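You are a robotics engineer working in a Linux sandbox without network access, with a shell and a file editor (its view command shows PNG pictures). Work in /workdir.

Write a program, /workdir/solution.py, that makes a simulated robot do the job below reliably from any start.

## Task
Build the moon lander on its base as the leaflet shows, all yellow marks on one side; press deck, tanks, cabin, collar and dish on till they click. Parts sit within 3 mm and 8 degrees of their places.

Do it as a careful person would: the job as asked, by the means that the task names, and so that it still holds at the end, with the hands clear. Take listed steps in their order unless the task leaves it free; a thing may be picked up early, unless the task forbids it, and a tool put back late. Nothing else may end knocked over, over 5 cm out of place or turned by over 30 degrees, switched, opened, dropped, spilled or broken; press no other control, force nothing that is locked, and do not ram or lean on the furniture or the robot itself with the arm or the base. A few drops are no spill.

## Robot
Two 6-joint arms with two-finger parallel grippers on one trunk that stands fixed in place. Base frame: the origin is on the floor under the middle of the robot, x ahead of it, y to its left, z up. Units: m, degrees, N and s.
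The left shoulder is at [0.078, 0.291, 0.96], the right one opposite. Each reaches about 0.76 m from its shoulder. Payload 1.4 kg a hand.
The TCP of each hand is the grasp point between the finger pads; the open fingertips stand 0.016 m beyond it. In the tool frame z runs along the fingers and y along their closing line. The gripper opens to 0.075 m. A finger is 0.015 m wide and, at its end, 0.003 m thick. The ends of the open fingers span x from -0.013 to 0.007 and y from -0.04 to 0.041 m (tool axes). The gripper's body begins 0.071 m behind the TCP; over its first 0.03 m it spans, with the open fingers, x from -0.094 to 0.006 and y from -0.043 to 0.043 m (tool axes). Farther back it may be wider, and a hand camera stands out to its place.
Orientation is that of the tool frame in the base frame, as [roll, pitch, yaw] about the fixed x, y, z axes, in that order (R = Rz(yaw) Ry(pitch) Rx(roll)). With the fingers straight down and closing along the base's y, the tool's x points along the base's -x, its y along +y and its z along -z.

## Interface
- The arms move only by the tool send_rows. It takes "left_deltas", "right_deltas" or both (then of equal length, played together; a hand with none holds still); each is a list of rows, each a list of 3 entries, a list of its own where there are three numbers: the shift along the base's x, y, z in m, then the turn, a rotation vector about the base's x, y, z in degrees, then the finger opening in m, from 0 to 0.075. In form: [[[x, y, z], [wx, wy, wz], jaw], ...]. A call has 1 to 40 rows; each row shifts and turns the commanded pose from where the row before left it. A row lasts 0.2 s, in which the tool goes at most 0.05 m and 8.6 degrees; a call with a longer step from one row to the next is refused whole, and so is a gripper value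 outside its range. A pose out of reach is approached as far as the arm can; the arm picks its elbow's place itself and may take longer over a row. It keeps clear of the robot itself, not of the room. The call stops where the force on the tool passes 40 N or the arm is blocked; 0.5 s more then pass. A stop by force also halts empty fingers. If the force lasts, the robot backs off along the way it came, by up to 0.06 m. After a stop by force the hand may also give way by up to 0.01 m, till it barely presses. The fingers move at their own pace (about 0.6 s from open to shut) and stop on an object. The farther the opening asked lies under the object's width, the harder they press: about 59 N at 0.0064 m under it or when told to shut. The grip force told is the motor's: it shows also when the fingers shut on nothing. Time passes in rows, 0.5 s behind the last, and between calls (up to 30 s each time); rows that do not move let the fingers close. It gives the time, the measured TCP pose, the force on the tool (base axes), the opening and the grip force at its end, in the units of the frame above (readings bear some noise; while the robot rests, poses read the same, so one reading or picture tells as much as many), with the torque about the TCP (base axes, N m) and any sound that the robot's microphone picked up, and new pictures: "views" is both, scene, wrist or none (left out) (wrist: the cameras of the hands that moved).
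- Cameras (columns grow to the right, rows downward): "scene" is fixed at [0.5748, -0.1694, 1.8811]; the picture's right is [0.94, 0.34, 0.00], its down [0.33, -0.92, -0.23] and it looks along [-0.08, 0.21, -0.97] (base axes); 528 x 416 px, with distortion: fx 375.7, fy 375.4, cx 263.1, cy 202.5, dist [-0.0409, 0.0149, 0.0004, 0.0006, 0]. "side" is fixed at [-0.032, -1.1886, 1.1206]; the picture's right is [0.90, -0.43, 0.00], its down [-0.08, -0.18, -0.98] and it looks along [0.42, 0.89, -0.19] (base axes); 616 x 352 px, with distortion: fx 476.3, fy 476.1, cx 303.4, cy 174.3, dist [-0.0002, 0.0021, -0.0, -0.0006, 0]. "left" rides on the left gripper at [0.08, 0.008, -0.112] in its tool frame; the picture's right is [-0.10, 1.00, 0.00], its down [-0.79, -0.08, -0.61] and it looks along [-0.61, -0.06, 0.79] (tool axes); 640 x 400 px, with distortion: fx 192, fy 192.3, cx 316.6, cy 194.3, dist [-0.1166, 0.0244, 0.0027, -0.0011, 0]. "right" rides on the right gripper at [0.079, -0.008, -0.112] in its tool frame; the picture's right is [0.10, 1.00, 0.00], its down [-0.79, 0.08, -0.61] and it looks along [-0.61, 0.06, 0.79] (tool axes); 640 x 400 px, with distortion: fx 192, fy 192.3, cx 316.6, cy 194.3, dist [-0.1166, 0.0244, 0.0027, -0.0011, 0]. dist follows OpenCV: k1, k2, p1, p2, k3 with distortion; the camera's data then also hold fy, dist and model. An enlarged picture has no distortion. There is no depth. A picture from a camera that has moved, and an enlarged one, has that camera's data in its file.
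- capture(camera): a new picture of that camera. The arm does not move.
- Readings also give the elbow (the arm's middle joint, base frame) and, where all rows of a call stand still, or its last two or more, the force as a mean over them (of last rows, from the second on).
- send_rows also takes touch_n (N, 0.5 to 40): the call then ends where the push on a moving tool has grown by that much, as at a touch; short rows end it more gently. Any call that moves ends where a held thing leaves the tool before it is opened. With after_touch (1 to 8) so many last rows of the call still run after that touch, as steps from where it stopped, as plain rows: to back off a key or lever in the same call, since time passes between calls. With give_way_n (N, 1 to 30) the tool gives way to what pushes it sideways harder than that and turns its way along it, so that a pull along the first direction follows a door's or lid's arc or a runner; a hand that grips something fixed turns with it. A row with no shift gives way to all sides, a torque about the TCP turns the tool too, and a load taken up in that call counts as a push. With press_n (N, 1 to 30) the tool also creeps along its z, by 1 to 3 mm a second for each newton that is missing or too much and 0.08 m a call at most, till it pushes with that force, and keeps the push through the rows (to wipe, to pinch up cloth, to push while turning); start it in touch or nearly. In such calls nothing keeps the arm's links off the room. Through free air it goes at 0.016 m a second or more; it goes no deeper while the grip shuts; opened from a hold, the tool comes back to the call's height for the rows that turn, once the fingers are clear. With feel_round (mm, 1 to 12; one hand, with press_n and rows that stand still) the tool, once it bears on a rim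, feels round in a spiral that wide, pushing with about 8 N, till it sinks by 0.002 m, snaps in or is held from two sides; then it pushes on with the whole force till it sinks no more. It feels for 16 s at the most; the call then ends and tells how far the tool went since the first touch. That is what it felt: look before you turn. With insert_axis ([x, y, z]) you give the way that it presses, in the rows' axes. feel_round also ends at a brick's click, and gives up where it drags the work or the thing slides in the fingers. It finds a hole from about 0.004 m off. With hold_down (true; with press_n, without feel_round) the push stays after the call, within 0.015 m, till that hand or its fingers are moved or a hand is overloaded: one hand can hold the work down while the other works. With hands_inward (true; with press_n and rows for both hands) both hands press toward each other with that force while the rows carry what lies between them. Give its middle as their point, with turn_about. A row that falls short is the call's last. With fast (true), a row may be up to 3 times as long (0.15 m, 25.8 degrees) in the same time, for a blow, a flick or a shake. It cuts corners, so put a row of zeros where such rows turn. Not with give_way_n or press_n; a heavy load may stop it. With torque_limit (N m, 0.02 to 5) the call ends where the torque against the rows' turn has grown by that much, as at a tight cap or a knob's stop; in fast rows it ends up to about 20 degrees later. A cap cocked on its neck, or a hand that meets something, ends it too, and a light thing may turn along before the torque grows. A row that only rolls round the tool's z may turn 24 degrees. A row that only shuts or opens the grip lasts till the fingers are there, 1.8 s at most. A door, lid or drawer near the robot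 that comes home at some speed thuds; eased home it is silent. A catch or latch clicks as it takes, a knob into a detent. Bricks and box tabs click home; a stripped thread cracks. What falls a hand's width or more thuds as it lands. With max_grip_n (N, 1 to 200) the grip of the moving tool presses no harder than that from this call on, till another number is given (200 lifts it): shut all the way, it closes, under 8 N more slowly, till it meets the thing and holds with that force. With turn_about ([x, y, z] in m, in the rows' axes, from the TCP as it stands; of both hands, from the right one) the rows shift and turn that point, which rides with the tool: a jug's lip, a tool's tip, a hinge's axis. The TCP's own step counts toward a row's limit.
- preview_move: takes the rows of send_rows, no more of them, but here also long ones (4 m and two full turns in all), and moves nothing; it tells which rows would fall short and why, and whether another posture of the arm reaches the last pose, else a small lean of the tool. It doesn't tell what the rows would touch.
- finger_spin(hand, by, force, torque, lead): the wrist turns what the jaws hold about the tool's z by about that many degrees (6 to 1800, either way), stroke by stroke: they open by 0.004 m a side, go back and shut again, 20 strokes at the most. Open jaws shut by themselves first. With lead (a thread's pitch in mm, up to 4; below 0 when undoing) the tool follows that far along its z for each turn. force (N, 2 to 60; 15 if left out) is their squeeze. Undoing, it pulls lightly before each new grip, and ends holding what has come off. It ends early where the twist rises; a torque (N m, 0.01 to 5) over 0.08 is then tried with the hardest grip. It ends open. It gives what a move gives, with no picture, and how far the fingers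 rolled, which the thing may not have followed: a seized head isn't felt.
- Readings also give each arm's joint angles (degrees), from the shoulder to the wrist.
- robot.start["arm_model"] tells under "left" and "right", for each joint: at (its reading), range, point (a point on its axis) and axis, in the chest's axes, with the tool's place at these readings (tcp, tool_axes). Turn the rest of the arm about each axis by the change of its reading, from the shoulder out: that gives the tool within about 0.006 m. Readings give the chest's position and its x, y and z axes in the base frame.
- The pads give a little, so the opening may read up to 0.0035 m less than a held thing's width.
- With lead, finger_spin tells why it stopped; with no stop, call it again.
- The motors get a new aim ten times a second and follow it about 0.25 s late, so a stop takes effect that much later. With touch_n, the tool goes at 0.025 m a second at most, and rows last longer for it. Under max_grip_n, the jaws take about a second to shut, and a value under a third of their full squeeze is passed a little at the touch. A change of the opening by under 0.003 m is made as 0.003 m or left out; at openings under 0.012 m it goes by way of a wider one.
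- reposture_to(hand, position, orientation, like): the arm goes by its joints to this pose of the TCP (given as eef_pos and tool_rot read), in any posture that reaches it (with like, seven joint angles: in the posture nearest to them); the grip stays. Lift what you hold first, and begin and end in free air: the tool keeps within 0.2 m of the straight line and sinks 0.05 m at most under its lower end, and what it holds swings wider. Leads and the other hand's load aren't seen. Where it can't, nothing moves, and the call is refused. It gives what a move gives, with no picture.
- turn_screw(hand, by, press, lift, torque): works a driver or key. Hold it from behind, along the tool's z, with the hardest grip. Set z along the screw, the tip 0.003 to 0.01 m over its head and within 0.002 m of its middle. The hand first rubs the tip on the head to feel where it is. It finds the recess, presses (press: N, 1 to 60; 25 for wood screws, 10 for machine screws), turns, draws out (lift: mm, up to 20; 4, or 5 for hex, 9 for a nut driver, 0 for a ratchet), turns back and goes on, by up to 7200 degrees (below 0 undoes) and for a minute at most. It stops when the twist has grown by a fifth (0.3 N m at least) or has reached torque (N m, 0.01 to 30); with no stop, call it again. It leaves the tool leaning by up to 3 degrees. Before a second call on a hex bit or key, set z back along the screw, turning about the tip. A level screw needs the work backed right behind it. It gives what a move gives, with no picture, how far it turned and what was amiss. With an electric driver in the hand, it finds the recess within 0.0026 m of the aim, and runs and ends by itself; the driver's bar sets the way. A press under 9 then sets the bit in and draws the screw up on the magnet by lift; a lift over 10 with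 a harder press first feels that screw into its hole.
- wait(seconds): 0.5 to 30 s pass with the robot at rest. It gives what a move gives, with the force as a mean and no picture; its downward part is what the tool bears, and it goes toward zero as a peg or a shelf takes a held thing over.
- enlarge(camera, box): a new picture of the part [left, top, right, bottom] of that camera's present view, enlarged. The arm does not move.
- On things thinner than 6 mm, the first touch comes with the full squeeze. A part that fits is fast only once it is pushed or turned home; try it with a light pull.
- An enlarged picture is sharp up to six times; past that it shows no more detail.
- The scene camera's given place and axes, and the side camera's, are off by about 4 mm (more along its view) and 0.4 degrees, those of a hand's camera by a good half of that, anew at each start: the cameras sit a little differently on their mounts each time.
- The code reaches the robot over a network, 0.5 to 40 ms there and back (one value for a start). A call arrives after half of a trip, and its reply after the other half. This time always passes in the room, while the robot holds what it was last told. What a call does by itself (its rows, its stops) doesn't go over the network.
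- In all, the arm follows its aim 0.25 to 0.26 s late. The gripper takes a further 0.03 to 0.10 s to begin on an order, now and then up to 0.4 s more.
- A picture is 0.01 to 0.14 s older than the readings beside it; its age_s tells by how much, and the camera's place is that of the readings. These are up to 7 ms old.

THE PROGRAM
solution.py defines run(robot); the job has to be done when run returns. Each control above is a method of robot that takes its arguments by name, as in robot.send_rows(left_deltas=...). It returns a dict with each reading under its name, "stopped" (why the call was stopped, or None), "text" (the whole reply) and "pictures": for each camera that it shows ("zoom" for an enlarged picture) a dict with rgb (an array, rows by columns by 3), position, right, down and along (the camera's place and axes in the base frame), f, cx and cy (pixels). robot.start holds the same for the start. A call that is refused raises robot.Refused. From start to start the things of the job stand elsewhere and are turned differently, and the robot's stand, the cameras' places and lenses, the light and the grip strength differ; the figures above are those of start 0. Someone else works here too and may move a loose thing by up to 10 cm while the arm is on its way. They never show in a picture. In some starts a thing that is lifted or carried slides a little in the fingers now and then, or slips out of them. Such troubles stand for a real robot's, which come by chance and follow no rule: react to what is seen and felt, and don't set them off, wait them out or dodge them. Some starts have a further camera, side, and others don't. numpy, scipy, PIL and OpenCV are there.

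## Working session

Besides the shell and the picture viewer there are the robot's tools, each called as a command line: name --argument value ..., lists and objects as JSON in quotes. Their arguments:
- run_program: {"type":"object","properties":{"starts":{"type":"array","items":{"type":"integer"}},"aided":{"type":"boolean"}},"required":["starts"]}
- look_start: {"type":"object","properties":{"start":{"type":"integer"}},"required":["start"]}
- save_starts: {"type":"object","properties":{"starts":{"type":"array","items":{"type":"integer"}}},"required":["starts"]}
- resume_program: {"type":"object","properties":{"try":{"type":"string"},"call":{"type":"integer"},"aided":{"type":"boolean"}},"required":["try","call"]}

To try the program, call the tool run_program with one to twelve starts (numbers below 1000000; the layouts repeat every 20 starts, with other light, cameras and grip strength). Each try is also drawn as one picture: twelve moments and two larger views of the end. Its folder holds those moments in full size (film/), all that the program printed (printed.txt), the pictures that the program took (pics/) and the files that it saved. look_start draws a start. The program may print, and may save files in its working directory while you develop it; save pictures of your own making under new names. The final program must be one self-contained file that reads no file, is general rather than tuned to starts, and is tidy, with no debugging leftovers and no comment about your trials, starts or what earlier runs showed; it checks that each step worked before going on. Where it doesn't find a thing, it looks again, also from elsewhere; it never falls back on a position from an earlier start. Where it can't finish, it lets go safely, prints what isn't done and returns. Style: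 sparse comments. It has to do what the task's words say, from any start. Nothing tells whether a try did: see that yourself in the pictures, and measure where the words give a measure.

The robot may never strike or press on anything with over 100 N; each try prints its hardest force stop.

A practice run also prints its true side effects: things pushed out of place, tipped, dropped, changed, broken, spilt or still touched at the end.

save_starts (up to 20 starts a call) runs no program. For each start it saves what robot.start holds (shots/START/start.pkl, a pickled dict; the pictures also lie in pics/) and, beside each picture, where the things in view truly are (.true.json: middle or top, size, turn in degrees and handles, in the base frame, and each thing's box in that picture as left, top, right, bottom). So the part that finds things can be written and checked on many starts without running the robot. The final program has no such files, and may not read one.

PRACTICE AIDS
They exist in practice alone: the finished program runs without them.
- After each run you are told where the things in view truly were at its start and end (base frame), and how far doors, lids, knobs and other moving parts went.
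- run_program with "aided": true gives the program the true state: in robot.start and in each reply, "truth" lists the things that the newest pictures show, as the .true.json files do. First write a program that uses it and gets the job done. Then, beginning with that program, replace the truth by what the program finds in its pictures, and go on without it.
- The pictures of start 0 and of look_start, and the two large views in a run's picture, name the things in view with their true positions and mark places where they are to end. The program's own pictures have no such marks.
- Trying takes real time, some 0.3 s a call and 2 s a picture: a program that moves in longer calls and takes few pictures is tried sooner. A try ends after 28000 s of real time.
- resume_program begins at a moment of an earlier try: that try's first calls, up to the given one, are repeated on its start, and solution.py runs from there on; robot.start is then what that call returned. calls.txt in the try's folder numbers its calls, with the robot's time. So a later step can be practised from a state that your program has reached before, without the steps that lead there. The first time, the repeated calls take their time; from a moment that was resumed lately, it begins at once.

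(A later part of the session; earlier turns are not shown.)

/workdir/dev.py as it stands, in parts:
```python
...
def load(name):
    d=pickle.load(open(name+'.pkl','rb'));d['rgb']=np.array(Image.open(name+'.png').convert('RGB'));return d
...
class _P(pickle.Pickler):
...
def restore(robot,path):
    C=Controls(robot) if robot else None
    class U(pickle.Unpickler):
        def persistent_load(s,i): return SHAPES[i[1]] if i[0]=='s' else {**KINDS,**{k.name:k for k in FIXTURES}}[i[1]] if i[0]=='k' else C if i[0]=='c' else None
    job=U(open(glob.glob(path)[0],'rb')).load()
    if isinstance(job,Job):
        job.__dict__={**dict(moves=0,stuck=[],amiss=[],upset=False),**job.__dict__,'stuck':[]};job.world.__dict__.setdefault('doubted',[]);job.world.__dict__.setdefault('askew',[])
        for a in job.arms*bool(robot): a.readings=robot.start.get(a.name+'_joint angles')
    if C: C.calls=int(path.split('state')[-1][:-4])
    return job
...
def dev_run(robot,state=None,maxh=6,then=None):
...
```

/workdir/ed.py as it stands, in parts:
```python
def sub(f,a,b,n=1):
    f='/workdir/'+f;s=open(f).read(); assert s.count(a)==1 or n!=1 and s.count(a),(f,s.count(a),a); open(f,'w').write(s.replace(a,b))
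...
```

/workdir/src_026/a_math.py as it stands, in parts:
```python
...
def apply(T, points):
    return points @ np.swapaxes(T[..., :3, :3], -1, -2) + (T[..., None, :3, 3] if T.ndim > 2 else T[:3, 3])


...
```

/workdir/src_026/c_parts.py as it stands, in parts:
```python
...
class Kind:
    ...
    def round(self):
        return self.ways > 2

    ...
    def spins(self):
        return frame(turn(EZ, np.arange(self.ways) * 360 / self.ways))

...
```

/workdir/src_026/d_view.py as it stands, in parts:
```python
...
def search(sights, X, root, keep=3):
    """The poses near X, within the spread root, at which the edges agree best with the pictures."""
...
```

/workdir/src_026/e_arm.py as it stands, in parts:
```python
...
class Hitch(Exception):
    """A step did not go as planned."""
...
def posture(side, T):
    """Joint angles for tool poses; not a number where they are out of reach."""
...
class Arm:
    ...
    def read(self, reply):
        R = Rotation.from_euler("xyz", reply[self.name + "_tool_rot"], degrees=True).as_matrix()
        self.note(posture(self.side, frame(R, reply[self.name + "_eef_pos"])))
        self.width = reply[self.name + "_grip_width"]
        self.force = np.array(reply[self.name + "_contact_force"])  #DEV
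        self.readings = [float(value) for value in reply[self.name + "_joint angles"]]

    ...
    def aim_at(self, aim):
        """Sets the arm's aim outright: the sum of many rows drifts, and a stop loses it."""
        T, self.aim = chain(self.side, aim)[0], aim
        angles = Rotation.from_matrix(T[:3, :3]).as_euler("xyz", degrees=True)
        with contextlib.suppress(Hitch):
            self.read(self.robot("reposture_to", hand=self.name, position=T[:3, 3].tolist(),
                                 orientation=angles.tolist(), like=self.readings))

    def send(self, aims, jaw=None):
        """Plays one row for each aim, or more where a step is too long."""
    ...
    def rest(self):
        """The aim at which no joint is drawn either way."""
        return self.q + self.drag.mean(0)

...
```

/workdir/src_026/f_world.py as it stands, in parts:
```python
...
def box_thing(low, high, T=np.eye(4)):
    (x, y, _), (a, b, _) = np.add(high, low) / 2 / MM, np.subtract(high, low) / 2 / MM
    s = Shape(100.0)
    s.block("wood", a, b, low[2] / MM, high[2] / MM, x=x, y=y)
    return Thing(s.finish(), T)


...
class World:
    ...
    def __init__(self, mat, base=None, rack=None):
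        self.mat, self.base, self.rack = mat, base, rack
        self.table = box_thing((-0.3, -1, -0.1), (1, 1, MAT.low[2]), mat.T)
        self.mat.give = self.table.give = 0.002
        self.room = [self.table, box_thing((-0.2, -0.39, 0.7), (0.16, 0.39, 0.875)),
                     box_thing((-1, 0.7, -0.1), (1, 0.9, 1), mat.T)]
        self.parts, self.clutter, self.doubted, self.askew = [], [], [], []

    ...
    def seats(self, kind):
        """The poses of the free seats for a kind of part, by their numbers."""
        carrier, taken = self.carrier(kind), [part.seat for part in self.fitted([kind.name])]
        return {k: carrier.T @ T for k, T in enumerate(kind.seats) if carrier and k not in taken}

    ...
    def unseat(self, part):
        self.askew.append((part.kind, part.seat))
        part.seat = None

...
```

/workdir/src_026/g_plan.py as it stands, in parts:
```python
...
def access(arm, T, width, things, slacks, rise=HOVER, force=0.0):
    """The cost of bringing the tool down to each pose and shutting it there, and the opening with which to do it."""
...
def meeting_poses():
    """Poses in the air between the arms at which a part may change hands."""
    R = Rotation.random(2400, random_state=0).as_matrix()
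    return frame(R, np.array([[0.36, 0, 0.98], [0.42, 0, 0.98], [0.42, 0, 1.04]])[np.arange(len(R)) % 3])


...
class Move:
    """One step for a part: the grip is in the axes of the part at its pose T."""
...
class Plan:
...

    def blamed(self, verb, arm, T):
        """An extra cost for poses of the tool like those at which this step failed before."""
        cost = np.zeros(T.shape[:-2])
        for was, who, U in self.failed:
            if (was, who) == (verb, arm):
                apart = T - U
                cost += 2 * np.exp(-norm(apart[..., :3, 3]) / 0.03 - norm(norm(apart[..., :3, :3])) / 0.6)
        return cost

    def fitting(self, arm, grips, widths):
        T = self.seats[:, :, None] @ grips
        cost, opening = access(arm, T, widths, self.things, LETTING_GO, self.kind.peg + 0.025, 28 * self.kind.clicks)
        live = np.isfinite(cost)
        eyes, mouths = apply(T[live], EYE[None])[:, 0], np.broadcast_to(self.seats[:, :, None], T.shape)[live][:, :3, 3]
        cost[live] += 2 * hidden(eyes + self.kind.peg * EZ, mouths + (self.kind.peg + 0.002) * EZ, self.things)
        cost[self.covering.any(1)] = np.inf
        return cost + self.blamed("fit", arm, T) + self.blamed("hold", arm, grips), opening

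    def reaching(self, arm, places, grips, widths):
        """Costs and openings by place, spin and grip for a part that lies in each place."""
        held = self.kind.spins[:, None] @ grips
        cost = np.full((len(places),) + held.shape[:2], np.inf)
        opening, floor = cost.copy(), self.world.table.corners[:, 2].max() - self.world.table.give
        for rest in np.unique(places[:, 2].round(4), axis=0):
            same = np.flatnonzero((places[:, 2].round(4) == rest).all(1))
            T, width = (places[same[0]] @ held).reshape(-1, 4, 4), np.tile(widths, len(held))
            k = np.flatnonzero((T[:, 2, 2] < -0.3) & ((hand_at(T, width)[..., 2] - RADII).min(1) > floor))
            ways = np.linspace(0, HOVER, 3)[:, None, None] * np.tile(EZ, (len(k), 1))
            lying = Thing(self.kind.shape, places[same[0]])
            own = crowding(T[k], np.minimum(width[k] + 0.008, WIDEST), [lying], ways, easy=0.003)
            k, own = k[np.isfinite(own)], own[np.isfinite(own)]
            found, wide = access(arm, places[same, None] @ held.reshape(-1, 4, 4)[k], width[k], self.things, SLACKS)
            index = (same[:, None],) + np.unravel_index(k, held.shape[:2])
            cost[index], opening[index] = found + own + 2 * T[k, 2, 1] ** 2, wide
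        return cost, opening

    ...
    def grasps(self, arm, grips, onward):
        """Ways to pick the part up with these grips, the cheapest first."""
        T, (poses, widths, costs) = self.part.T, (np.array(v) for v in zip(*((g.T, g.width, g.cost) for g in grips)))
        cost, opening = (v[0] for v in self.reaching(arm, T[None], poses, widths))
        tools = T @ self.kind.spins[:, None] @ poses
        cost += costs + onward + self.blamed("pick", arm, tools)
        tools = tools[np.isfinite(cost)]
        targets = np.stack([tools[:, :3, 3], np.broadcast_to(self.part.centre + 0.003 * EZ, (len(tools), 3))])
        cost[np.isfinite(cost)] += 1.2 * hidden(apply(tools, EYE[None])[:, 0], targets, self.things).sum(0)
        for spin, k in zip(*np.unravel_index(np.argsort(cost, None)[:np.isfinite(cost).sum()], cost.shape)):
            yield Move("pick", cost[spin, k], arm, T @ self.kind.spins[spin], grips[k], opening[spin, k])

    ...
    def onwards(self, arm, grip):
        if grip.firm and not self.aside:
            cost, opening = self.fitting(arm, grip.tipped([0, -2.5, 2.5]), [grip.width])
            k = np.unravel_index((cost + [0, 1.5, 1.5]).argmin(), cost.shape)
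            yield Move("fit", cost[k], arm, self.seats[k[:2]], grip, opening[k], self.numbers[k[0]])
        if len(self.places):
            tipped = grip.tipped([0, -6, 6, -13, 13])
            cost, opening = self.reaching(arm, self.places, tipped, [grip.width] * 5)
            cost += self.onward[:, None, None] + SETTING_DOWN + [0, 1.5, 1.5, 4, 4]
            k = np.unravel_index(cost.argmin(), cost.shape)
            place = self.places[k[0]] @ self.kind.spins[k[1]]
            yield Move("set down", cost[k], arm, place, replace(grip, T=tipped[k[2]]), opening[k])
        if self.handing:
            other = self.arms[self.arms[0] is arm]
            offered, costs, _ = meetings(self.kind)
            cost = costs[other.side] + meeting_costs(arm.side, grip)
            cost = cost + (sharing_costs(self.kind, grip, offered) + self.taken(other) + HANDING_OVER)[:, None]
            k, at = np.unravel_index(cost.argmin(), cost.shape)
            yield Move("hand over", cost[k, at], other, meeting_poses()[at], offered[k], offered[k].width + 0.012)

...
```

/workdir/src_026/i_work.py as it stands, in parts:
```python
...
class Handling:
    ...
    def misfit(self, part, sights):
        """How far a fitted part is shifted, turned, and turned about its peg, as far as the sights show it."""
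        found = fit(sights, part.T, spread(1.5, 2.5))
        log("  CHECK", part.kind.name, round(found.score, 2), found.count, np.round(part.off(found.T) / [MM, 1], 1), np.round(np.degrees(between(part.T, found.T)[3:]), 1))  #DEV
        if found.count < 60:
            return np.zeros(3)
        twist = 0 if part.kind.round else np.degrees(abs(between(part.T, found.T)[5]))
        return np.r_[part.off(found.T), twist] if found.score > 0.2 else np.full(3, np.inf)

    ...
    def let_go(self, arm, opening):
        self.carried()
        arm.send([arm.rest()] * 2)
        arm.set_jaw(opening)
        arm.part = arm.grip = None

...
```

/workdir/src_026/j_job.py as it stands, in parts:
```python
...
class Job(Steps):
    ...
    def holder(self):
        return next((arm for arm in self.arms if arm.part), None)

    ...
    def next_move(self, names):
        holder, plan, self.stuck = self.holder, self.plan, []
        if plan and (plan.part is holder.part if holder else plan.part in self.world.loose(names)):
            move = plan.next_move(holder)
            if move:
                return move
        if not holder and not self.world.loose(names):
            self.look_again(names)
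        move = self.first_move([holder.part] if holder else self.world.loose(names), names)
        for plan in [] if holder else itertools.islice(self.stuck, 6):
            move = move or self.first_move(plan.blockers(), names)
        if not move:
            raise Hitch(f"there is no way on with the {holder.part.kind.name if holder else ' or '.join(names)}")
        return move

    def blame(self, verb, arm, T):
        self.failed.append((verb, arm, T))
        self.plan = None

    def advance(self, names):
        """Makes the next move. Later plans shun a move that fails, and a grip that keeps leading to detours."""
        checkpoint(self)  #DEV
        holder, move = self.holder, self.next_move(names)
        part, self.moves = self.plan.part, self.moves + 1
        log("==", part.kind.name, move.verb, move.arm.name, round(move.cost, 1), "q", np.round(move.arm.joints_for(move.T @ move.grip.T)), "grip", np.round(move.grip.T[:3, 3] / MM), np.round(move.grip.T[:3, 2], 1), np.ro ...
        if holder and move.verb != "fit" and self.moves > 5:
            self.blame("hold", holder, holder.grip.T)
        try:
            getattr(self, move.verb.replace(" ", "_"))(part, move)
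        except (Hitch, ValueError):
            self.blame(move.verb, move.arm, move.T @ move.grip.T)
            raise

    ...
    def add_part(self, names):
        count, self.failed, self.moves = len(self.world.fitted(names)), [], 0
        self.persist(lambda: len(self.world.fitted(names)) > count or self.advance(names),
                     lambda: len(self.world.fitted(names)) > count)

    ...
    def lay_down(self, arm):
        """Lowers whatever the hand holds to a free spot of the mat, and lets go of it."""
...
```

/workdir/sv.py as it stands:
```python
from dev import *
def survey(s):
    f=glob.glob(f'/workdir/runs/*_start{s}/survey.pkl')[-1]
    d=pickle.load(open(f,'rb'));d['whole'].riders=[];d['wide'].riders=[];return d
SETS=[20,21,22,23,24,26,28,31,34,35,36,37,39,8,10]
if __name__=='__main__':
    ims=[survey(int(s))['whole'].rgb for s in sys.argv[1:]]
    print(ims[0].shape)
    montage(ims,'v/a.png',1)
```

```bash
cd /workdir && cat > b3.py <<'E'
from dev import *
out=pickle.load(open('runs/034_start115/prev.pkl','rb'))
for side,lean,yaw,y,z,T,text in out:
    m=re.search(r"\(row (\d+): ([^;]*); short by ([\d.]+)",text)
    if not m: continue
    k=int(m[1]);U=T[k];x=U[0,3]+float(m[3]);U=U.copy();U[0,3]=x
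    if 'body' not in m[2]: 
        print(side,lean,yaw,y,z,k,m[2][:30],posture(side,U).round()) if lean==31 and z==.81 else 0;continue
    if z==.81 or y in(.42,.44,.46,.48): print(side,lean,yaw,y,z,'x',round(x,3),'cam',(apply(U,np.array([.089,0,-.124]))*1000).round(),'q3',posture(side,U)[2].round())
E
python b3.py
```

```text
-1 31 0 0.1 0.81 x 0.304 cam [164. 100. 870.] q3 137.0
-1 31 0 0.3 0.81 x 0.303 cam [163. 300. 870.] q3 158.0
-1 31 0 0.38 0.81 x 0.304 cam [164. 380. 870.] q3 154.0
-1 31 0 0.42 0.81 x 0.304 cam [164. 420. 870.] q3 150.0
1 31 0 0.1 0.81 x 0.305 cam [ 165. -100.  870.] q3 137.0
1 31 0 0.3 0.81 x 0.305 cam [ 165. -300.  870.] q3 158.0
1 31 0 0.38 0.81 x 0.304 cam [ 164. -380.  870.] q3 154.0
1 31 0 0.42 0.77 x 0.316 cam [ 176. -420.  830.] q3 151.0
1 31 0 0.42 0.81 x 0.304 cam [ 164. -420.  870.] q3 150.0
1 31 0 0.44 0.77 x 0.212 cam [  72. -440.  830.] q3 163.0
1 31 0 0.46 0.77 x 0.208 cam [  68. -460.  830.] q3 159.0
1 15 0 0.3 0.81 x 0.231 cam [ 113. -300.  907.] q3 157.0
1 15 0 0.42 0.77 x 0.29 cam [ 172. -420.  867.] q3 141.0
1 45 0 0.1 0.81 x 0.323 cam [ 172. -100.  835.] q3 145.0
1 45 0 0.3 0.81 x 0.323 cam [ 172. -300.  835.] q3 168.0
1 45 0 0.38 0.81 x 0.323 cam [ 172. -380.  835.] q3 164.0
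1 45 0 0.42 0.77 x 0.323 cam [ 172. -420.  795.] q3 161.0
1 45 0 0.42 0.81 x 0.323 cam [ 172. -420.  835.] q3 159.0
1 45 0 0.44 0.77 x 0.228 cam [  77. -440.  795.] q3 169.0
1 45 0 0.44 0.81 x 0.213 cam [  62. -440.  835.] q3 166.0
1 45 0 0.46 0.77 x 0.223 cam [  72. -460.  795.] q3 165.0
1 45 0 0.46 0.81 x 0.213 cam [  62. -460.  835.] q3 162.0
1 45 0 0.48 0.77 x 0.213 cam [  62. -480.  795.] q3 160.0
1 45 0 0.48 0.81 x 0.213 cam [  62. -480.  835.] q3 157.0
1 30 -35 0.1 0.81 x 0.276 cam [162. -20. 873.] q3 128.0
1 30 -35 0.3 0.81 x 0.276 cam [ 162. -220.  873.] q3 159.0
1 30 -35 0.38 0.81 x 0.276 cam [ 162. -300.  873.] q3 159.0
1 30 -35 0.42 0.77 x 0.298 cam [ 184. -340.  833.] q3 155.0
1 30 -35 0.42 0.81 x 0.276 cam [ 162. -340.  873.] q3 156.0
1 30 -35 0.42 0.85 x 0.222 cam [ 108. -340.  913.] q3 159.0
1 30 -35 0.44 0.77 x 0.298 cam [ 184. -360.  833.] q3 153.0
1 30 -35 0.44 0.81 x 0.276 cam [ 162. -360.  873.] q3 154.0
1 30 -35 0.46 0.77 x 0.298 cam [ 184. -380.  833.] q3 151.0
1 30 -35 0.46 0.81 x 0.276 cam [ 162. -380.  873.] q3 152.0
1 30 -35 0.48 0.77 x 0.298 cam [ 184. -400.  833.] q3 148.0
1 30 -35 0.48 0.81 x 0.276 cam [ 162. -400.  873.] q3 149.0
1 30 35 0.1 0.81 x 0.274 cam [ 160. -180.  873.] q3 146.0
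1 30 35 0.3 0.81 x 0.274 cam [ 160. -380.  873.] q3 159.0
1 30 35 0.38 0.81 x 0.229 cam [ 115. -460.  873.] q3 157.0
1 30 35 0.42 0.77 x 0.23 cam [ 116. -500.  833.] q3 153.0
1 30 35 0.42 0.81 x 0.229 cam [ 115. -500.  873.] q3 150.0
1 30 35 0.44 0.77 x 0.23 cam [ 116. -520.  833.] q3 149.0
1 30 35 0.44 0.81 x 0.229 cam [ 115. -520.  873.] q3 146.0
1 30 35 0.46 0.77 x 0.23 cam [ 116. -540.  833.] q3 145.0
1 30 35 0.46 0.81 x 0.229 cam [ 115. -540.  873.] q3 142.0
1 30 35 0.48 0.77 x 0.207 cam [  93. -560.  833.] q3 142.0
```

```bash
cd /workdir && cat > e.py <<'E'
from ed import *
sub('f_world','box_thing((-0.2, -0.39, 0.7), (0.16, 0.39, 0.875))','box_thing((-0.2, -0.43, 0.7), (0.165, 0.43, 0.885))')
sub('g_plan','''    def blamed(self, verb, arm, T):
        """An extra cost for poses of the tool like those at which this step failed before."""
        cost = np.zeros(T.shape[:-2])
        for was, who, U in self.failed:
            if (was, who) == (verb, arm):
''','''    def blamed(self, arm, T):
        """An extra cost for poses of the tool like those at which a move has failed."""
        cost = np.zeros(T.shape[:-2])
        for who, U in self.failed:
            if who is arm:
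''')
sub('g_plan','self.blamed("fit", arm, T) + self.blamed("hold", arm, grips)','self.blamed(arm, T) + self.blamed(arm, grips)')
sub('g_plan','''            found, wide = access(arm, places[same, None] @ held.reshape(-1, 4, 4)[k], width[k], self.things, SLACKS)
''','''            tools = places[same, None] @ held.reshape(-1, 4, 4)[k]
            found, wide = access(arm, tools, width[k], self.things, SLACKS)
''')
sub('g_plan','found + own + 2 * T[k, 2, 1] ** 2, wide','found + own + 2 * T[k, 2, 1] ** 2 + self.blamed(arm, tools), wide')
sub('g_plan','''        tools = T @ self.kind.spins[:, None] @ poses
        cost += costs + onward + self.blamed("pick", arm, tools)
        tools = tools[np.isfinite(cost)]
''','''        cost += costs + onward
        tools = (T @ self.kind.spins[:, None] @ poses)[np.isfinite(cost)]
''')
sub('g_plan','''            k, at = np.unravel_index(cost.argmin(), cost.shape)
            yield Move("hand over"''','''            k, at = np.unravel_index(np.argpartition(cost, 400, None)[:400], cost.shape)
            cost[k, at] += self.blamed(other, meeting_poses()[at] @ np.array([offered[i].T for i in k]))
            k, at = np.unravel_index(cost.argmin(), cost.shape)
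            yield Move("hand over"''')
sub('j_job','''    def blame(self, verb, arm, T):
        self.failed.append((verb, arm, T))''','''    def blame(self, arm, T):
        self.failed.append((arm, T))''')
sub('j_job','self.blame("hold", holder, holder.grip.T)','self.blame(holder, holder.grip.T)')
sub('j_job','self.blame(move.verb, move.arm, move.T @ move.grip.T)','self.blame(move.arm, move.T @ move.grip.T)')
sub('j_job','''        if not move:
            raise Hitch(f"there is no way on with the {holder.part.kind.name if holder else ' or '.join(names)}")
''','''        if not move:
            name = holder.part.kind.name if holder else " or ".join(names)
            if holder:
                self.lay_down(holder)
            raise Hitch(f"there is no way on with the {name}")
''')
sub('i_work','arm.send([arm.rest()] * 2)','arm.send(np.linspace(arm.aim, arm.rest(), 7))')
sub('i_work','if found.score > 0.2 else','if found.score > 0.28 else')
E
cat ed.py; python e.py; grep -n "failed" dev.py p3.py | head; sed -i "s/job.__dict__={\*\*dict(moves=0,stuck=\[\],amiss=\[\],upset=False),\*\*job.__dict__,'stuck':\[\]}/job.__dict__={**dict(moves=0,stuck=[],amiss=[],upset=False),**job.__dict__,'stuck':[]};job.failed=[f[-2:] for f in job.failed];job.world.room=World(job.world.mat).room;job.world.table=job.world.room[0]/" dev.py; grep -c "f\[-2:\]" dev.py
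cat > solution.py <<'E'
import sys;sys.path.insert(0,'/workdir')
import dev,os
from dev import *
def go(job):
    arm=job.arms[1];part=arm.part
    for a in job.arms: a.read(job.robot.start);a.aim_at(a.q);a.jaw=a.width
    arm.part=arm.grip=None;job.world.unseat(part);job.upset=True;job.watcher=job.arms[0]
    part.T=job.world.seats(part.kind)[0]
    job.add_part(('rover',))
def run(robot): dev_run(robot,('027_start118',118),6,then=go)
E
```

```text
def sub(f,a,b,n=1):
    f='/workdir/'+f;s=open(f).read(); assert s.count(a)==1 or n!=1 and s.count(a),(f,s.count(a),a); open(f,'w').write(s.replace(a,b))
def func(f,name,new):
    """replace def/method `name` (up to the next def/class/decorator at the same or lower indent)"""
    import re
    f='/workdir/'+f;s=open(f).read();ms=list(re.finditer(rf'^( *)def {name}\(',s,re.M));assert len(ms)==1,(name,len(ms));m=ms[0];k=len(m[1])
    e=re.compile(rf'\n+(?= {{0,{k}}}[^ \n)])').search(s,m.end());end=e.start() if e else len(s.rstrip('\n'))
    open(f,'w').write(s[:m.start()]+new.strip('\n')+s[end:])
1Traceback (most recent call last):
  File "/workdir/e.py", line 2, in <module>
    sub('f_world','box_thing((-0.2, -0.39, 0.7), (0.16, 0.39, 0.875))','box_thing((-0.2, -0.43, 0.7), (0.165, 0.43, 0.885))')
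    ~~~^^^^^^^^^^^^^^^^^^^^^^^^^^^^^^^^^^^^^^^^^^^^^^^^^^^^^^^^^^^^^^^^^^^^^^^^^^^^^^^^^^^^^^^^^^^^^^^^^^^^^^^^^^^^^^^^^^^^^^
  File "/workdir/ed.py", line 2, in sub
    f='/workdir/'+f;s=open(f).read(); assert s.count(a)==1 or n!=1 and s.count(a),(f,s.count(a),a); open(f,'w').write(s.replace(a,b))
                      ~~~~^^^
FileNotFoundError: [Errno 2] No such file or directory: '/workdir/f_world'
```

resume_program --try "027_start118" --call 177

```text
start 118: the program ran to its end; ended at 291 s after 82 calls; force stops 0; side effects: none; picture: runs/035_start118/film.png
truly, at the start (base frame, m): engine bell middle [0.416, 0.086, 0.766], turned 70.0 degrees; landing leg middle [0.665, -0.248, 0.783], turned -180.0 degrees; landing leg middle [0.665, -0.296, 0.783], turned -180.0 degrees; landing leg middle [0.569, -0.415, 0.758], turned -49.0 degrees; landing leg middle [0.665, -0.392, 0.783], turned -180.0 degrees; solar wing middle [0.421, -0.087, 0.756], turned -102.0 degrees; solar wing middle [0.484, -0.202, 0.756], turned 8.0 degrees; moon rover middle [0.568, -0.256, 0.758], turned -120.0 degrees; descent deck middle [0.635, 0.145, 0.774], turned -90.0 degrees; orange lander tank middle [0.538, 0.323, 0.763], turned -139.0 degrees; orange lander tank middle [0.727, 0.217, 0.763], turned 161.0 degrees; white lander tank middle [0.66, 0.439, 0.754], turned -171.0 degrees; white lander tank middle [0.414, 0.164, 0.763], turned 91.0 degrees; crew cabin middle [0.592, 0.258, 0.772], turned -176.0 degrees; docking collar middle [0.449, -0.401, 0.759], turned -79.0 degrees; dish antenna middle [0.508, -0.349, 0.761], turned -128.0 degrees
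truly, at the end (base frame, m): engine bell middle [0.6, -0.051, 0.79], turned 78.0 degrees; landing leg middle [0.665, -0.248, 0.783], turned -180.0 degrees; landing leg middle [0.665, -0.296, 0.783], turned -180.0 degrees; landing leg middle [0.569, -0.415, 0.758], turned -49.0 degrees; landing leg middle [0.665, -0.392, 0.783], turned -180.0 degrees; solar wing middle [0.421, -0.087, 0.756], turned -102.0 degrees; solar wing middle [0.484, -0.202, 0.756], turned 8.0 degrees; moon rover middle [0.523, -0.05, 0.774], turned -91.0 degrees; descent deck middle [0.635, 0.145, 0.774], turned -90.0 degrees; orange lander tank middle [0.538, 0.323, 0.763], turned -139.0 degrees; orange lander tank middle [0.727, 0.217, 0.763], turned 161.0 degrees; white lander tank middle [0.66, 0.439, 0.754], turned -171.0 degrees; white lander tank middle [0.414, 0.164, 0.763], turned 91.0 degrees; crew cabin middle [0.592, 0.258, 0.772], turned -176.0 degrees; docking collar middle [0.449, -0.401, 0.759], turned -79.0 degrees; dish antenna middle [0.508, -0.349, 0.761], turned -129.0 degrees
['deck', 'leg', 'leg', 'leg', 'leg', 'white tank', 'white tank', 'orange tank', 'orange tank', 'cabin', 'wing', 'wing', 'collar', 'dish']
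```

```bash
cd /workdir && python al.py 035 | cut -c1-400; grep -E "found rover|Trace|Error" runs/035*/out.txt; cat src/h_scan.py
```

```text
## 035_start118
203 NOTE base 0.79 [0 -0 0 -0 0 0.1]
   203 NOTE survey 15 loose [('rover', 1.08)]
203 rover pick R 0.6 |248 fit R 0.0 z[-0 0.8 -0.6] c154 a3 s(-1.5,-0.3,-1.4) p6 s(-0.6,-0.2,-5.9) p4 =0.15,-0.51,-0.75 C,rover,0.67,629,[0.7,2.2],[0.5,-2.2,0.3]
   291 cpu 30 real 134 MB 387
 203.4   found rover 1.08 [0.75 0.38 0.06] [-0.08  0.43  0.44  0.43  0.44  0.44  0.21] [0.19, 0.35, 0.39, 1.08, 0.3]


# Ranges of brightness, red less green and blue less green, in logarithms, once the light is allowed for.
PALETTE = {
    "table": [(-1.0, 0.5, 0.27, 0.37, -0.23, -0.12)],
    "mat": [(-1.1, 0.25, -0.5, -0.14, 0.1, 0.22)],
    "label": [(0.2, 0.8, 0.1, 0.25, -0.22, 0.08), (-2.0, 0.2, 0.05, 0.28, -0.25, 0.1)],
    "moon": [(-0.5, 0.38, 0.15, 0.21, 0.01, 0.06)],
    "wood": [(-1.3, 0.5, 0.22, 0.46, -0.46, -0.18)],
    "white": [(-0.2, 1.2, 0.07, 0.21, -0.04, 0.15), (-0.9, 0.1, -0.02, 0.24, -0.1, 0.13)],
    "cream": [(-0.7, 0.9, 0.13, 0.25, -0.11, 0.03)],
    "grey": [(-0.3, 0.6, 0.1, 0.17, 0.08, 0.14)],
    "chrome": [(-2.5, 1.2, -0.08, 0.24, -0.06, 0.2), (-2.5, -0.3, -0.55, 0.4, -0.25, 0.22)],
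    "dark": [(-2.5, -0.1, -0.08, 0.21, 0.02, 0.2), (-2.5, -0.8, -0.55, 0.22, -0.04, 0.25)],
    "gold": [(-2.0, 0.7, -0.3, 0.55, -1.8, -0.42), (-2.0, -0.7, -0.35, 0.2, -0.5, -0.15)],
    "yellow": [(-0.9, 0.6, 0.12, 0.45, -1.9, -0.6)],
    "orange": [(-1.6, 0.3, 0.6, 1.15, -1.3, -0.25)],
    "red": [(-0.8, 0.3, 0.75, 1.45, -0.1, 0.1)],
    "copper": [(-2.0, 0.3, 0.42, 0.56, -0.42, -0.16), (-2.0, -0.7, 0.2, 0.56, -0.42, -0.1)],
    "blue": [(-1.0, 1.2, -0.2, 0.16, 0.25, 0.95), (0.4, 1.2, 0.0, 0.16, 0.1, 0.3)]}
COLOURS = list(PALETTE)
MAT_TONE, TABLE_TONE = np.array([[-0.185, -0.315, 0.175], [0.185, 0.315, -0.175]], np.float32)
OUTLOOKS = np.array([turn(EZ, 137.508 * k) @ [np.sqrt(1 - z * z), 0, z] for k, z in enumerate(np.linspace(-1, 1, 130))])


def likeness(tones, colour):
    ranges = np.array(PALETTE[colour], np.float32)
    off = [np.maximum(np.maximum(r[::2] - tones, tones - r[1::2]), 0) * np.float32([7, 32, 32]) for r in ranges]
    return np.exp(-np.min([np.einsum("...c,...c", d, d) for d in off], 0))


def grown(mask, by):
    return cv2.dilate(mask.astype(np.uint8), cv2.getStructuringElement(cv2.MORPH_ELLIPSE, (2 * by + 1,) * 2)) > 0


def filled(mask):
    hull = cv2.convexHull(np.argwhere(mask)[:, ::-1].astype(np.int32)) if mask.any() else np.zeros((1, 2), np.int32)
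    return cv2.fillConvexPoly(np.zeros(mask.shape, np.uint8), hull, 1) > 0


@functools.cache
def looks(shape, count=48):
    """For each outlook, points of the surface that show, their colours, and the area of the whole.
    Small patches of colour get more than their share of the points."""
    step, out = min(shape.radius / 16, 0.0018), []
    grid = np.stack(np.meshgrid(*[np.arange(-shape.radius, shape.radius, step)] * 2, [-1]), -1).reshape(-1, 3)
    for outlook in OUTLOOKS:
        eye, rays = shape.centre + outlook, grid @ swing(EZ, outlook).T
        depth, colours = shape.cast(eye, rays)
        hit = np.flatnonzero(np.isfinite(depth))
        codes = np.array([COLOURS.index(c) for c in colours[hit]])
        order = np.argsort(codes, kind="stable")
        share = np.cumsum(np.bincount(codes)[codes[order]] ** -0.4)
        k = order[np.searchsorted(share, (np.arange(count) + np.arange(count) * 0.618 % 1) / count * share[-1])]
        out.append((outlook + rays[hit[k]] * depth[hit[k], None], codes[k], len(hit) * step ** 2))
    return [np.array(v) for v in zip(*out)]


def attitudes(kind):
    """Sets of orientations in which to look for a thing: one for each way it usually lies, and one for all others."""
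    sets = [turn(EZ, np.arange(0, 360, 360 if kind.round and R[2, 2] > 0.99 else 8)) @ R for R in kind.rests]
    if kind.round:
        return sets + [np.array([swing(EZ, up) for up in OUTLOOKS])]
    yaws = turn(EZ, np.arange(0, 360, 18))
    return sets + [np.vstack([yaws @ swing(up, EZ) for up in OUTLOOKS])] * bool(kind.seats)


def at_rest(kind, R):
    """What would point up, in the thing's own axes, in the nearest of the ways in which it usually lies."""
    up, ups = R[..., None, 2, :], np.array([rest[2] for rest in kind.rests])
    if kind.round:
        ups = unit(up * [1, 1, 0]) * norm(ups[:, :2])[:, None] + ups * EZ
    ups = np.broadcast_to(ups, up.shape[:-2] + ups.shape[-2:])
    return np.take_along_axis(ups, angle(up, ups).argmin(-1)[..., None, None], -2)[..., 0, :]


def unrest(kind, R):
    return angle(R[..., 2, :], at_rest(kind, R))


def levelled(part):
    R = swing(part.T[:3, :3] @ at_rest(part.kind, part.T[:3, :3]), EZ) @ part.T[:3, :3]
    return frame(R, part.centre - R @ part.shape.centre)


class Scan:
    """A view from above, with the evidence at each pixel that a part of each colour lies there."""

    def __init__(self, view, world, known, doubted=()):
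        self.view, self.world, self.known, self.doubted = view, world, list(known), doubted
        self.small = small = view.halved()
        image = np.log(cv2.GaussianBlur(small.rgb.astype(np.float32), (0, 0), 0.5) + 5)
        tones = np.dstack([image.mean(2), image[..., 0] - image[..., 1], image[..., 2] - image[..., 1]])
        self.depth, codes = np.full(tones.shape[:2], np.inf), np.zeros(tones.shape[:2], int)
        for thing in known:
            at, depth, colours = self.rendered(thing)
            nearer = depth < self.depth[at]
            self.depth[at], codes[at] = np.where(nearer, depth, self.depth[at]), np.where(nearer, colours, codes[at])
        shown = ~grown(small.rgb.max(2) == 0, 2)
        mat = codes == COLOURS.index("mat")
        tones -= np.median(tones[shown & mat], 0) - MAT_TONE
        table = grown(mat, 25) & (codes == 0)
        tones -= (np.median(tones[shown & table], 0) - TABLE_TONE) * np.float32([0.5, 0.85, 0.85])
        tones[(small.rgb > 248).sum(2) > 1] = 0.8, 0.14, 0.07
        self.like = np.array([likeness(tones, colour) for colour in COLOURS])
        self.plain = np.max([self.like[k] * grown(codes == k, 2) for k in np.unique(codes)], 0)
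        lit = (self.like[:2].max(0) > 0.5) & (tones[..., 0] > -0.35)
        floor = (lit.sum(1) < 0.4 * shown.sum(1)) & ~np.logical_or.accumulate((codes > 0).any(1)[::-1])[::-1]
        floor = np.convolve(floor, np.ones(9), "same") > 6
        self.top, self.open = ~np.logical_or.accumulate(floor)[:, None] & shown, shown
        border = grown(cv2.Canny((codes + 20 * self.top).astype(np.uint8) * 6, 1, 1), 2)
        self.plain[border] = cv2.morphologyEx(self.plain, cv2.MORPH_CLOSE, np.ones((3, 3)))[border]
        cover = self.depth < small.T[2, 3] - world.mat.T[2, 3] - 0.02
        against = (1 - self.like) * (0.4 + 0.6 * self.plain) * np.where(cover, 0.15, 1).astype(np.float32)
        self.evidence = np.where(self.top, self.like * (1 - self.plain) - against, 0.8 * self.like - 0.5)
        self.shut(~shown)
        self.leaflet = self.shut_leaflet()

    def shut(self, mask):
        self.open &= ~mask
        self.evidence[:, mask], self.blurs = -0.15, {}

    def rendered(self, thing):
        """The pixels that a thing covers, how far below the camera it is there, and its colours."""
        view = self.small
        uv = view.pixels(thing.corners)
        low, high = (np.clip(v, 0, view.size).astype(int) for v in (uv.min(0), uv.max(0) + 2))
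        rows, columns = np.mgrid[low[1]:high[1], low[0]:high[0]].reshape(2, -1)
        rays, T = view.rays(np.c_[columns, rows]), inv(thing.T) @ view.T
        depth, colours = thing.shape.cast(T[:3, 3], rays / rays[:, 2:] @ T[:3, :3].T)
        hit = np.isfinite(depth)
        return (rows[hit], columns[hit]), depth[hit], np.array([COLOURS.index(c) for c in colours[hit]], int)

    def claim(self, part):
        mask = np.zeros(self.open.shape, bool)
        mask[self.rendered(part)[0]] = True
        self.shut(grown(mask, 1))
        self.known.append(part)

    def blobs(self, colours, least):
        """Patches of these colours that nothing explains."""
        mask = self.evidence[colours].max(0) > 0.4
        count, labels = cv2.connectedComponents(grown(cv2.medianBlur(mask.astype(np.uint8), 3), 4).astype(np.uint8))
        sizes = np.bincount(labels[mask], minlength=count) * (2 * GRAIN) ** 2
        return [(labels == k) & mask for k in range(1, count) if sizes[k] > least]

    def merit(self, kind, R, centres, blur):
        """How well the colours fit a part in each orientation R, for each of the points that go with it."""
        if blur not in self.blurs:
            self.blurs[blur] = np.array([cv2.GaussianBlur(e, (0, 0), blur) for e in self.evidence])
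        view, (_, height, width) = self.small, self.evidence.shape
        middle = centres.mean(-2)
        outlook = (np.einsum("nji,nj->ni", R, view.T[:3, 3] - middle * np.ones((len(R), 1))) @ OUTLOOKS.T).argmax(1)
        points, codes, area = (v[outlook] for v in looks(kind.shape))
        anchor = view.pixels(middle)[..., None, :]
        pixels = np.rint(view.pixels(middle[..., None, :] + points @ R.transpose(0, 2, 1))).astype(np.int32)
        index = (codes * height + pixels[..., 1]) * width + pixels[..., 0]
        shifts = np.rint(view.pixels(centres) - anchor).astype(np.int32) @ [1, width]
        shifts = np.broadcast_to(shifts, (len(R), shifts.shape[-1]))
        means = [self.blurs[blur].take(index[k:k + 60, None] + shifts[k:k + 60, :, None], mode="clip").mean(2)
                 for k in range(0, len(R), 60)]
        size = np.sqrt(area / looks(kind.shape)[2].mean())
        return np.vstack(means) * size[:, None]

    def guesses(self, kind, blob, R):
        """The poses near the orientations R, all unlike, that fit the colours of a blob best, each with its merit."""
        rng, shape = np.random.default_rng(0), kind.shape
        step = int(np.clip(shape.radius / (20 * GRAIN), 2, 5))
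        pixels = np.argwhere(grown(blob, int(shape.radius / (10 * GRAIN)))[::step, ::step])[:, ::-1] * step
        below = self.depth[blob]
        level = self.view.T[2, 3] - np.median(below) if np.isfinite(below).mean() > 0.5 else self.world.mat.T[2, 3]
        centres = self.small.on_plane(pixels, level + 0.4 * shape.radius)
        merit = self.merit(kind, R, centres, 0.75 * step)
        tilt = 0.12 * (unrest(kind, R).max() > 1)
        best = np.argsort(-merit.max(1))[:45]
        R, centres = R[best], centres[merit[best].argmax(1)]
        for size in (1, 1, 0.7, 0.7, 0.5, 0.5, 0.3, 0.3):
            twist = rng.normal(size=(len(R), 24, 6)) * size * [0.002, 0.002, 0, tilt, tilt, 0.09]
            twist *= rng.random((len(R), 24, 1))
            twist[:, 0] = 0
            T = nudged(frame(R, centres)[:, None], twist).reshape(-1, 4, 4)
            merit = self.merit(kind, T[:, :3, :3], T[:, None, :3, 3], 1.0).reshape(len(R), 24)
            T = T[24 * np.arange(len(R)) + merit.argmax(1)]
            R, centres = T[:, :3, :3], T[:, :3, 3]
        chosen, axes = [], [2] if kind.round else [0, 1, 2]
        for k in np.argsort(-merit.max(1)):
            if all(angle(R[k].T[axes], U[:3, :3].T[axes]).max() > 16 + 12 * kind.round
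                   or norm(apply(U, shape.centre) - centres[k]) > 0.008 for _, U in chosen):
                chosen.append((merit[k].max(), frame(R[k], centres[k] - R[k] @ shape.centre)))
        return chosen[:8 if kind.round else 5]

    def grounded(self, kind, T):
        """The pose moved along the line of sight onto a free seat, or else as low as there is room for the part."""
        centre, points = apply(T, kind.shape.centre), apply(T, kind.shape.sample(200))
        ray = self.view.T[:3, 3] - centre
        for seat, spin in itertools.product(self.world.seats(kind).values(), kind.spins[:1 if kind.round else 2]):
            seated = Thing(kind.shape, seat @ spin, kind)
            there = shifted(T, ray * (seated.centre - centre)[2] / ray[2])
            if (seated.off(there) < (0.007, 15)).all():
                return there
        points -= 0.002 * unit((points - points.mean(0)) * [1, 1, 0])
        rises = self.world.mat.T[2, 3] + MAT.low[2] - points[:, 2].min() + np.arange(0, 0.13, 0.0005)
        shifts = rises[:, None] * ray / ray[2]
        fixed = [thing for thing in self.known if not thing.kind or thing.seat is not None]
        give = [0.0002 if thing.shape in (MAT, BASE) else 0.003 for thing in fixed]
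        free = (gaps(points + shifts[:, None], np.zeros(len(points)), fixed, 0.001) + give).min(1) > 0
        return shifted(T, shifts[free.argmax()])

    def oddity(self, part):
        """How unlikely it is that a part lies as it does: legs lean on things, and others tip down over edges."""
        tilt = unrest(part.kind, part.T[:3, :3])
        if tilt < 0.1 or part.kind.name == "leg":
            return min(tilt / 60, 0.08)
        level = self.grounded(part.kind, levelled(part))
        raised = (part.centre - apply(level, part.shape.centre))[2]
        return min(tilt / 15, 0.06 if tilt < 45 and raised < 0.0005 else 0.35) + np.clip(60 * raised, 0, 0.1)

    def sights(self, part):
        others = [(thing.shape, thing.T, 0.0) for thing in self.known[1:]]
        return [Sight(self.view.around(part.corners, 30), part.shape, others)]

    def judged(self, kind, T, tilt):
        """The part fitted to the picture near a pose, with a score from its edges and colours."""
        T = self.grounded(kind, T)
        part = Thing(kind.shape, T, kind)
        found = fit(self.sights(part), T, hinged(T, frame(p=part.centre), [2, 2, 0.3], [tilt, tilt, 8]), 2)
        part.T = self.grounded(kind, found.T)
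        at, depth, codes = self.rendered(part)
        shows = self.open[at] & (depth < self.depth[at] + 0.004)
        mask = np.zeros(self.open.shape, bool)
        mask[at] = True
        missed = self.evidence[:, grown(mask, 5) & ~grown(mask, 1) & self.top].max(0, initial=0).sum()
        colour = (self.evidence[codes, *at][shows].sum() - 0.7 * missed) / max(shows.sum(), 0.5 * len(shows), 1)
        doubts = sum(was.kind is kind and (was.off(part.T) < (0.012, 25)).all() for was in self.doubted)
        odd = self.oddity(part) + 0.3 * doubts
        part.why = found.score, colour, odd  #DEV
        return found.score + colour - odd, part

    def best_of(self, kind, guesses):
        top = max(merit for merit, _ in guesses)
        poses = [T for merit, T in guesses if merit > 0.65 * top]
        if kind.ways == 1 and kind.name != "leg":
            poses += [max(guesses, key=lambda guess: guess[0])[1] @ HALF_TURN]
        fits = [self.judged(kind, T, 6.0 if unrest(kind, T[:3, :3]) > 0.1 else 0.001) for T in poses]
        for _, part in sorted(fits, key=lambda pair: -pair[0])[:2 * bool(kind.seats)]:
            fits += [self.judged(kind, part.T, 14.0), self.judged(kind, levelled(part), 0.001)]
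        for sc, q in fits * bool(os.environ.get("W")): log("      ", round(sc, 2), np.round(q.why, 2), np.round(q.T[2, :3], 2), np.round(q.centre, 3))  #DEV
        return max(fits, key=lambda pair: pair[0])

    def shut_leaflet(self):
        """Shuts out the card that leans behind the mat, and gives the room that it takes."""
        mat = self.world.mat.T
        white = self.evidence[[COLOURS.index("white"), COLOURS.index("cream")]].max(0) > 0.3
        rows, columns = np.nonzero(white)
        points = apply(inv(mat), self.small.on_plane(np.c_[columns, rows], mat[2, 3]))
        white[rows, columns] = points[:, 0] > MAT.high[0] + 0.01
        card = largest(white)
        if card.any(0).sum() * 2 * GRAIN < 0.15:
            return []
        self.shut(grown(filled(card), 3))
        hull = cv2.approxPolyDP(cv2.convexHull(np.argwhere(card)[:, ::-1].astype(np.int32)), 2, True)[:, 0]
        hull = self.small.on_plane(hull, mat[2, 3] + MAT.low[2])
        after = np.roll(hull, 1, 0)
        foot = (np.minimum(abs(hull - after)[:, 1], 0.12) - (hull + after)[:, 0] / 4).argmax()
        a, b = hull[foot], after[foot]
        along = unit(b - a) * np.sign((b - a)[1])
        T = frame(np.stack([np.cross(along, EZ), along, EZ], 1) @ turn(EY, 30), (a + b) / 2)
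        return [box_thing((0, -norm(b - a) / 2 - 0.01, 0), (0.03, norm(b - a) / 2 + 0.01, 0.28), T)]

    def find(self, kind, count):
        """Up to so many things of a kind."""
        _, codes, area = looks(kind.shape)
        colours = np.flatnonzero(np.bincount(codes.ravel()) > 0.08 * codes.size)
        found, guesses, fits = [], {}, {}
        while len(found) < count:
            merits = {}
            for blob in self.blobs(colours, 0.2 * np.median(area)):
                key = np.flatnonzero(blob).tobytes()
                if key not in guesses:
                    guesses[key] = [guess for R in attitudes(kind) for guess in self.guesses(kind, blob, R)]
                merits[key] = max(merit for merit, _ in guesses[key])
            score, part = 0, None
            for key in sorted(merits, key=merits.get, reverse=True)[:6]:
                if merits[key] > max(0.5 * max(merits.values()), 0.05) and score < 1.55:
                    fits[key] = fits.get(key) or self.best_of(kind, guesses[key])
                    score, part = max((score, part), fits[key], key=lambda pair: pair[0])
            log("  found", kind.name, round(score, 2), part and np.round(part.why, 2), np.round(list(merits.values()), 2), [round(float(fits[k][0]), 2) for k in merits if k in fits])  #DEV
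            if score < 0.85:
                break
            part.score = score  #DEV
            if kind.marked and reversed_marks(self.sights(part), part.T):
                part.T = part.T @ HALF_TURN
            found.append(part)
            self.claim(part)
            fits = {key: pair for key, pair in fits.items()
                    if norm(pair[1].centre - part.centre) > 2 * kind.shape.radius}
        return found
```

```bash
cd /workdir && sed -i "s#f='/workdir/'+f;#f='/workdir/'+(f if '.' in f else f'src/{f}.py');#" ed.py && python e.py && diff -r src src_026 | grep -c '^[<>]'; cat p3.py | head -40; cat > solution.py <<'E'
import sys;sys.path.insert(0,'/workdir')
import dev,os
from dev import *
def go(job): job.add_part(('rover',))
def run(robot): dev_run(robot,('027_start118',190),6,then=go)
E
```

```text
41
from sv import *
class R_: pass
def found_world(s):
    fs=glob.glob(f'/workdir/runs/*_start{s}/dbg/state*.pkl')
    if fs:
        run=sorted(fs)[0].rsplit('/',1)[0]
        w=restore(None,min(glob.glob(run+'/state*.pkl'),key=lambda f:int(f.split('state')[-1][:-4]))).world
        if not w.missing(KINDS) and not w.fitted() and all(getattr(p,'score',2)>.85 for p in w.parts):
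            w2=World(w.mat,w.base,w.rack);w2.parts=w.parts;w2.clutter=[c for c in w.clutter if c.shape.high[2]>.2 and c.shape.high[0]<.05];return w2
    M=survey(s)['mat'];w2=World(Thing(MAT,M),Thing(BASE,M@frame(p=[.03,0,0])),Thing(RACK,M@frame(p=[.115,-.27,0])))
    w2.clutter=[box_thing((0,-.3,0),(.01,.25,.25),M@frame(turn(EY,35),[.2,0,-.009]))]
    w2.parts=[Thing(KINDS[n].shape,T,KINDS[n]) for n,T in pickle.load(open(f'v/parts{s}.pkl','rb'))];return w2
def make_job(s):
    r=R_();r.start=pickle.load(open(f'shots/{s%20}/start.pkl','rb'));job=Job(r);job.world=found_world(s);return job
def sim(s,only=None):
    job=make_job(s);w=job.world;out=[]
    for step in STEPS:
        while w.loose(step):
            t0=time.process_time();txt=[];seat=None;m=None;part=max(w.loose(step),key=lambda p:p.centre[2]);tl=None
            if not only or part.kind.name in only:
              for n in range(12):
                try: m=job.next_move(step)
                except Hitch:
                    m=None;part=job.holder.part if job.holder else part;txt.append(f'NONE@{part.centre.round(2)}');break
                part=job.plan.part;T=m.T@m.grip.T;lean=angle(T[:3,2],-EZ);tl=angle(part.T[:3,2],EZ) if tl is None else tl
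                txt.append(f"{m.verb[0]}{m.arm.name[0].upper()}"+('*' if m.grip.cost>=2 and not m.grip.firm and m.verb=='pick' else '')+(f"<{part.kind.name}>" if job.plan.aside and m.verb=='pick' else '')+(f"{m.cost:.0f}" if n==0 or m.verb=='fit' else '')+(f"/{lean:.0f}" if m.verb=='fit' else ''))
                for a in job.arms: a.part=a.grip=None
                if m.verb=='fit': seat=m.seat;break
                part.T=m.T
                if m.verb!='set down': m.arm.part,m.arm.grip=part,m.grip
              for a in job.arms: a.part=a.grip=None
              if len(txt)>3 or m is None or m.cost>3 or only or '*' in txt[0]: out.append(f"{part.kind.name[:2]}{tl or 0:.0f}:{'-'.join(txt)}"+(f"({time.process_time()-t0:.0f}s)" if time.process_time()-t0>6 else ''))
            S=w.seats(part.kind);seat=list(S)[0] if seat is None else seat;part.T=S[seat];part.seat=seat
    print(s,w.base.T[:2,3].round(2),' '.join(out),flush=True)
if __name__=='__main__':
  for s in eval(sys.argv[1]): sim(s,sys.argv[2:])
```

resume_program --try "027_start118" --call 190

```text
start 118: the program ran to its end; ended at 325 s after 117 calls; force stops 0; side effects: none; picture: runs/036_start118/film.png
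truly, at the start (base frame, m): engine bell middle [0.416, 0.086, 0.766], turned 70.0 degrees; landing leg middle [0.665, -0.248, 0.783], turned -180.0 degrees; landing leg middle [0.665, -0.296, 0.783], turned -180.0 degrees; landing leg middle [0.569, -0.415, 0.758], turned -49.0 degrees; landing leg middle [0.665, -0.392, 0.783], turned -180.0 degrees; solar wing middle [0.421, -0.087, 0.756], turned -102.0 degrees; solar wing middle [0.484, -0.202, 0.756], turned 8.0 degrees; moon rover middle [0.568, -0.256, 0.758], turned -120.0 degrees; descent deck middle [0.635, 0.145, 0.774], turned -90.0 degrees; orange lander tank middle [0.538, 0.323, 0.763], turned -139.0 degrees; orange lander tank middle [0.727, 0.217, 0.763], turned 161.0 degrees; white lander tank middle [0.66, 0.439, 0.754], turned -171.0 degrees; white lander tank middle [0.414, 0.164, 0.763], turned 91.0 degrees; crew cabin middle [0.592, 0.258, 0.772], turned -176.0 degrees; docking collar middle [0.449, -0.401, 0.759], turned -79.0 degrees; dish antenna middle [0.508, -0.349, 0.761], turned -128.0 degrees
truly, at the end (base frame, m): engine bell middle [0.6, -0.051, 0.79], turned 78.0 degrees; landing leg middle [0.665, -0.248, 0.783], turned -180.0 degrees; landing leg middle [0.665, -0.296, 0.783], turned -180.0 degrees; landing leg middle [0.569, -0.415, 0.758], turned -49.0 degrees; landing leg middle [0.665, -0.392, 0.783], turned -180.0 degrees; solar wing middle [0.421, -0.087, 0.756], turned -102.0 degrees; solar wing middle [0.484, -0.202, 0.756], turned 8.0 degrees; moon rover middle [0.523, -0.05, 0.774], turned -90.0 degrees; descent deck middle [0.635, 0.145, 0.774], turned -90.0 degrees; orange lander tank middle [0.538, 0.323, 0.763], turned -139.0 degrees; orange lander tank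 middle [0.727, 0.217, 0.763], turned 161.0 degrees; white lander tank middle [0.66, 0.439, 0.754], turned -171.0 degrees; white lander tank middle [0.414, 0.164, 0.763], turned 91.0 degrees; crew cabin middle [0.592, 0.258, 0.772], turned -176.0 degrees; docking collar middle [0.449, -0.401, 0.759], turned -79.0 degrees; dish antenna middle [0.508, -0.349, 0.761], turned -129.0 degrees
Trying again: there is no way on with the rover
['deck', 'leg', 'leg', 'leg', 'leg', 'white tank', 'white tank', 'orange tank', 'orange tank', 'cabin', 'wing', 'wing', 'collar', 'dish']
```

```bash
cd /workdir && python al.py 036 | cut -c1-400; grep -E "found rover|Trace|Error" runs/036*/out.txt; cat > solution.py <<'E'
import sys;sys.path.insert(0,'/workdir')
import dev,os
from dev import *
def go(job): job.add_part(('leg',))
def run(robot): dev_run(robot,('027_start115',226),6,then=go)
E
```

```text
## 036_start118
214 HITCH next_move < advance < <lambda> < persist there is no way on with the rover
   226 NOTE base 0.81 [0 -0 0 -0 0 0.2]
   226 NOTE survey 15 loose []
226 rover pick R 0.1 |264 fit R 0.0 z[0 0.4 -0.9] c226 a10 s(-0.7,0.0,-0.1) p6 s(-0.1,0.0,-5.2) p4 =0.04,-0.07,0.27 C,rover,0.69,646,[0.3,0.9],[0,-0.9,0.2]
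   325 cpu 36 real 179 MB 391
 225.7   found rover 1.54 [0.81 0.73 0.  ] [-0.07  0.43  0.43  0.43  0.42  0.59  0.16] [0.11, 0.3, 0.23, 0.19, 1.54]
```

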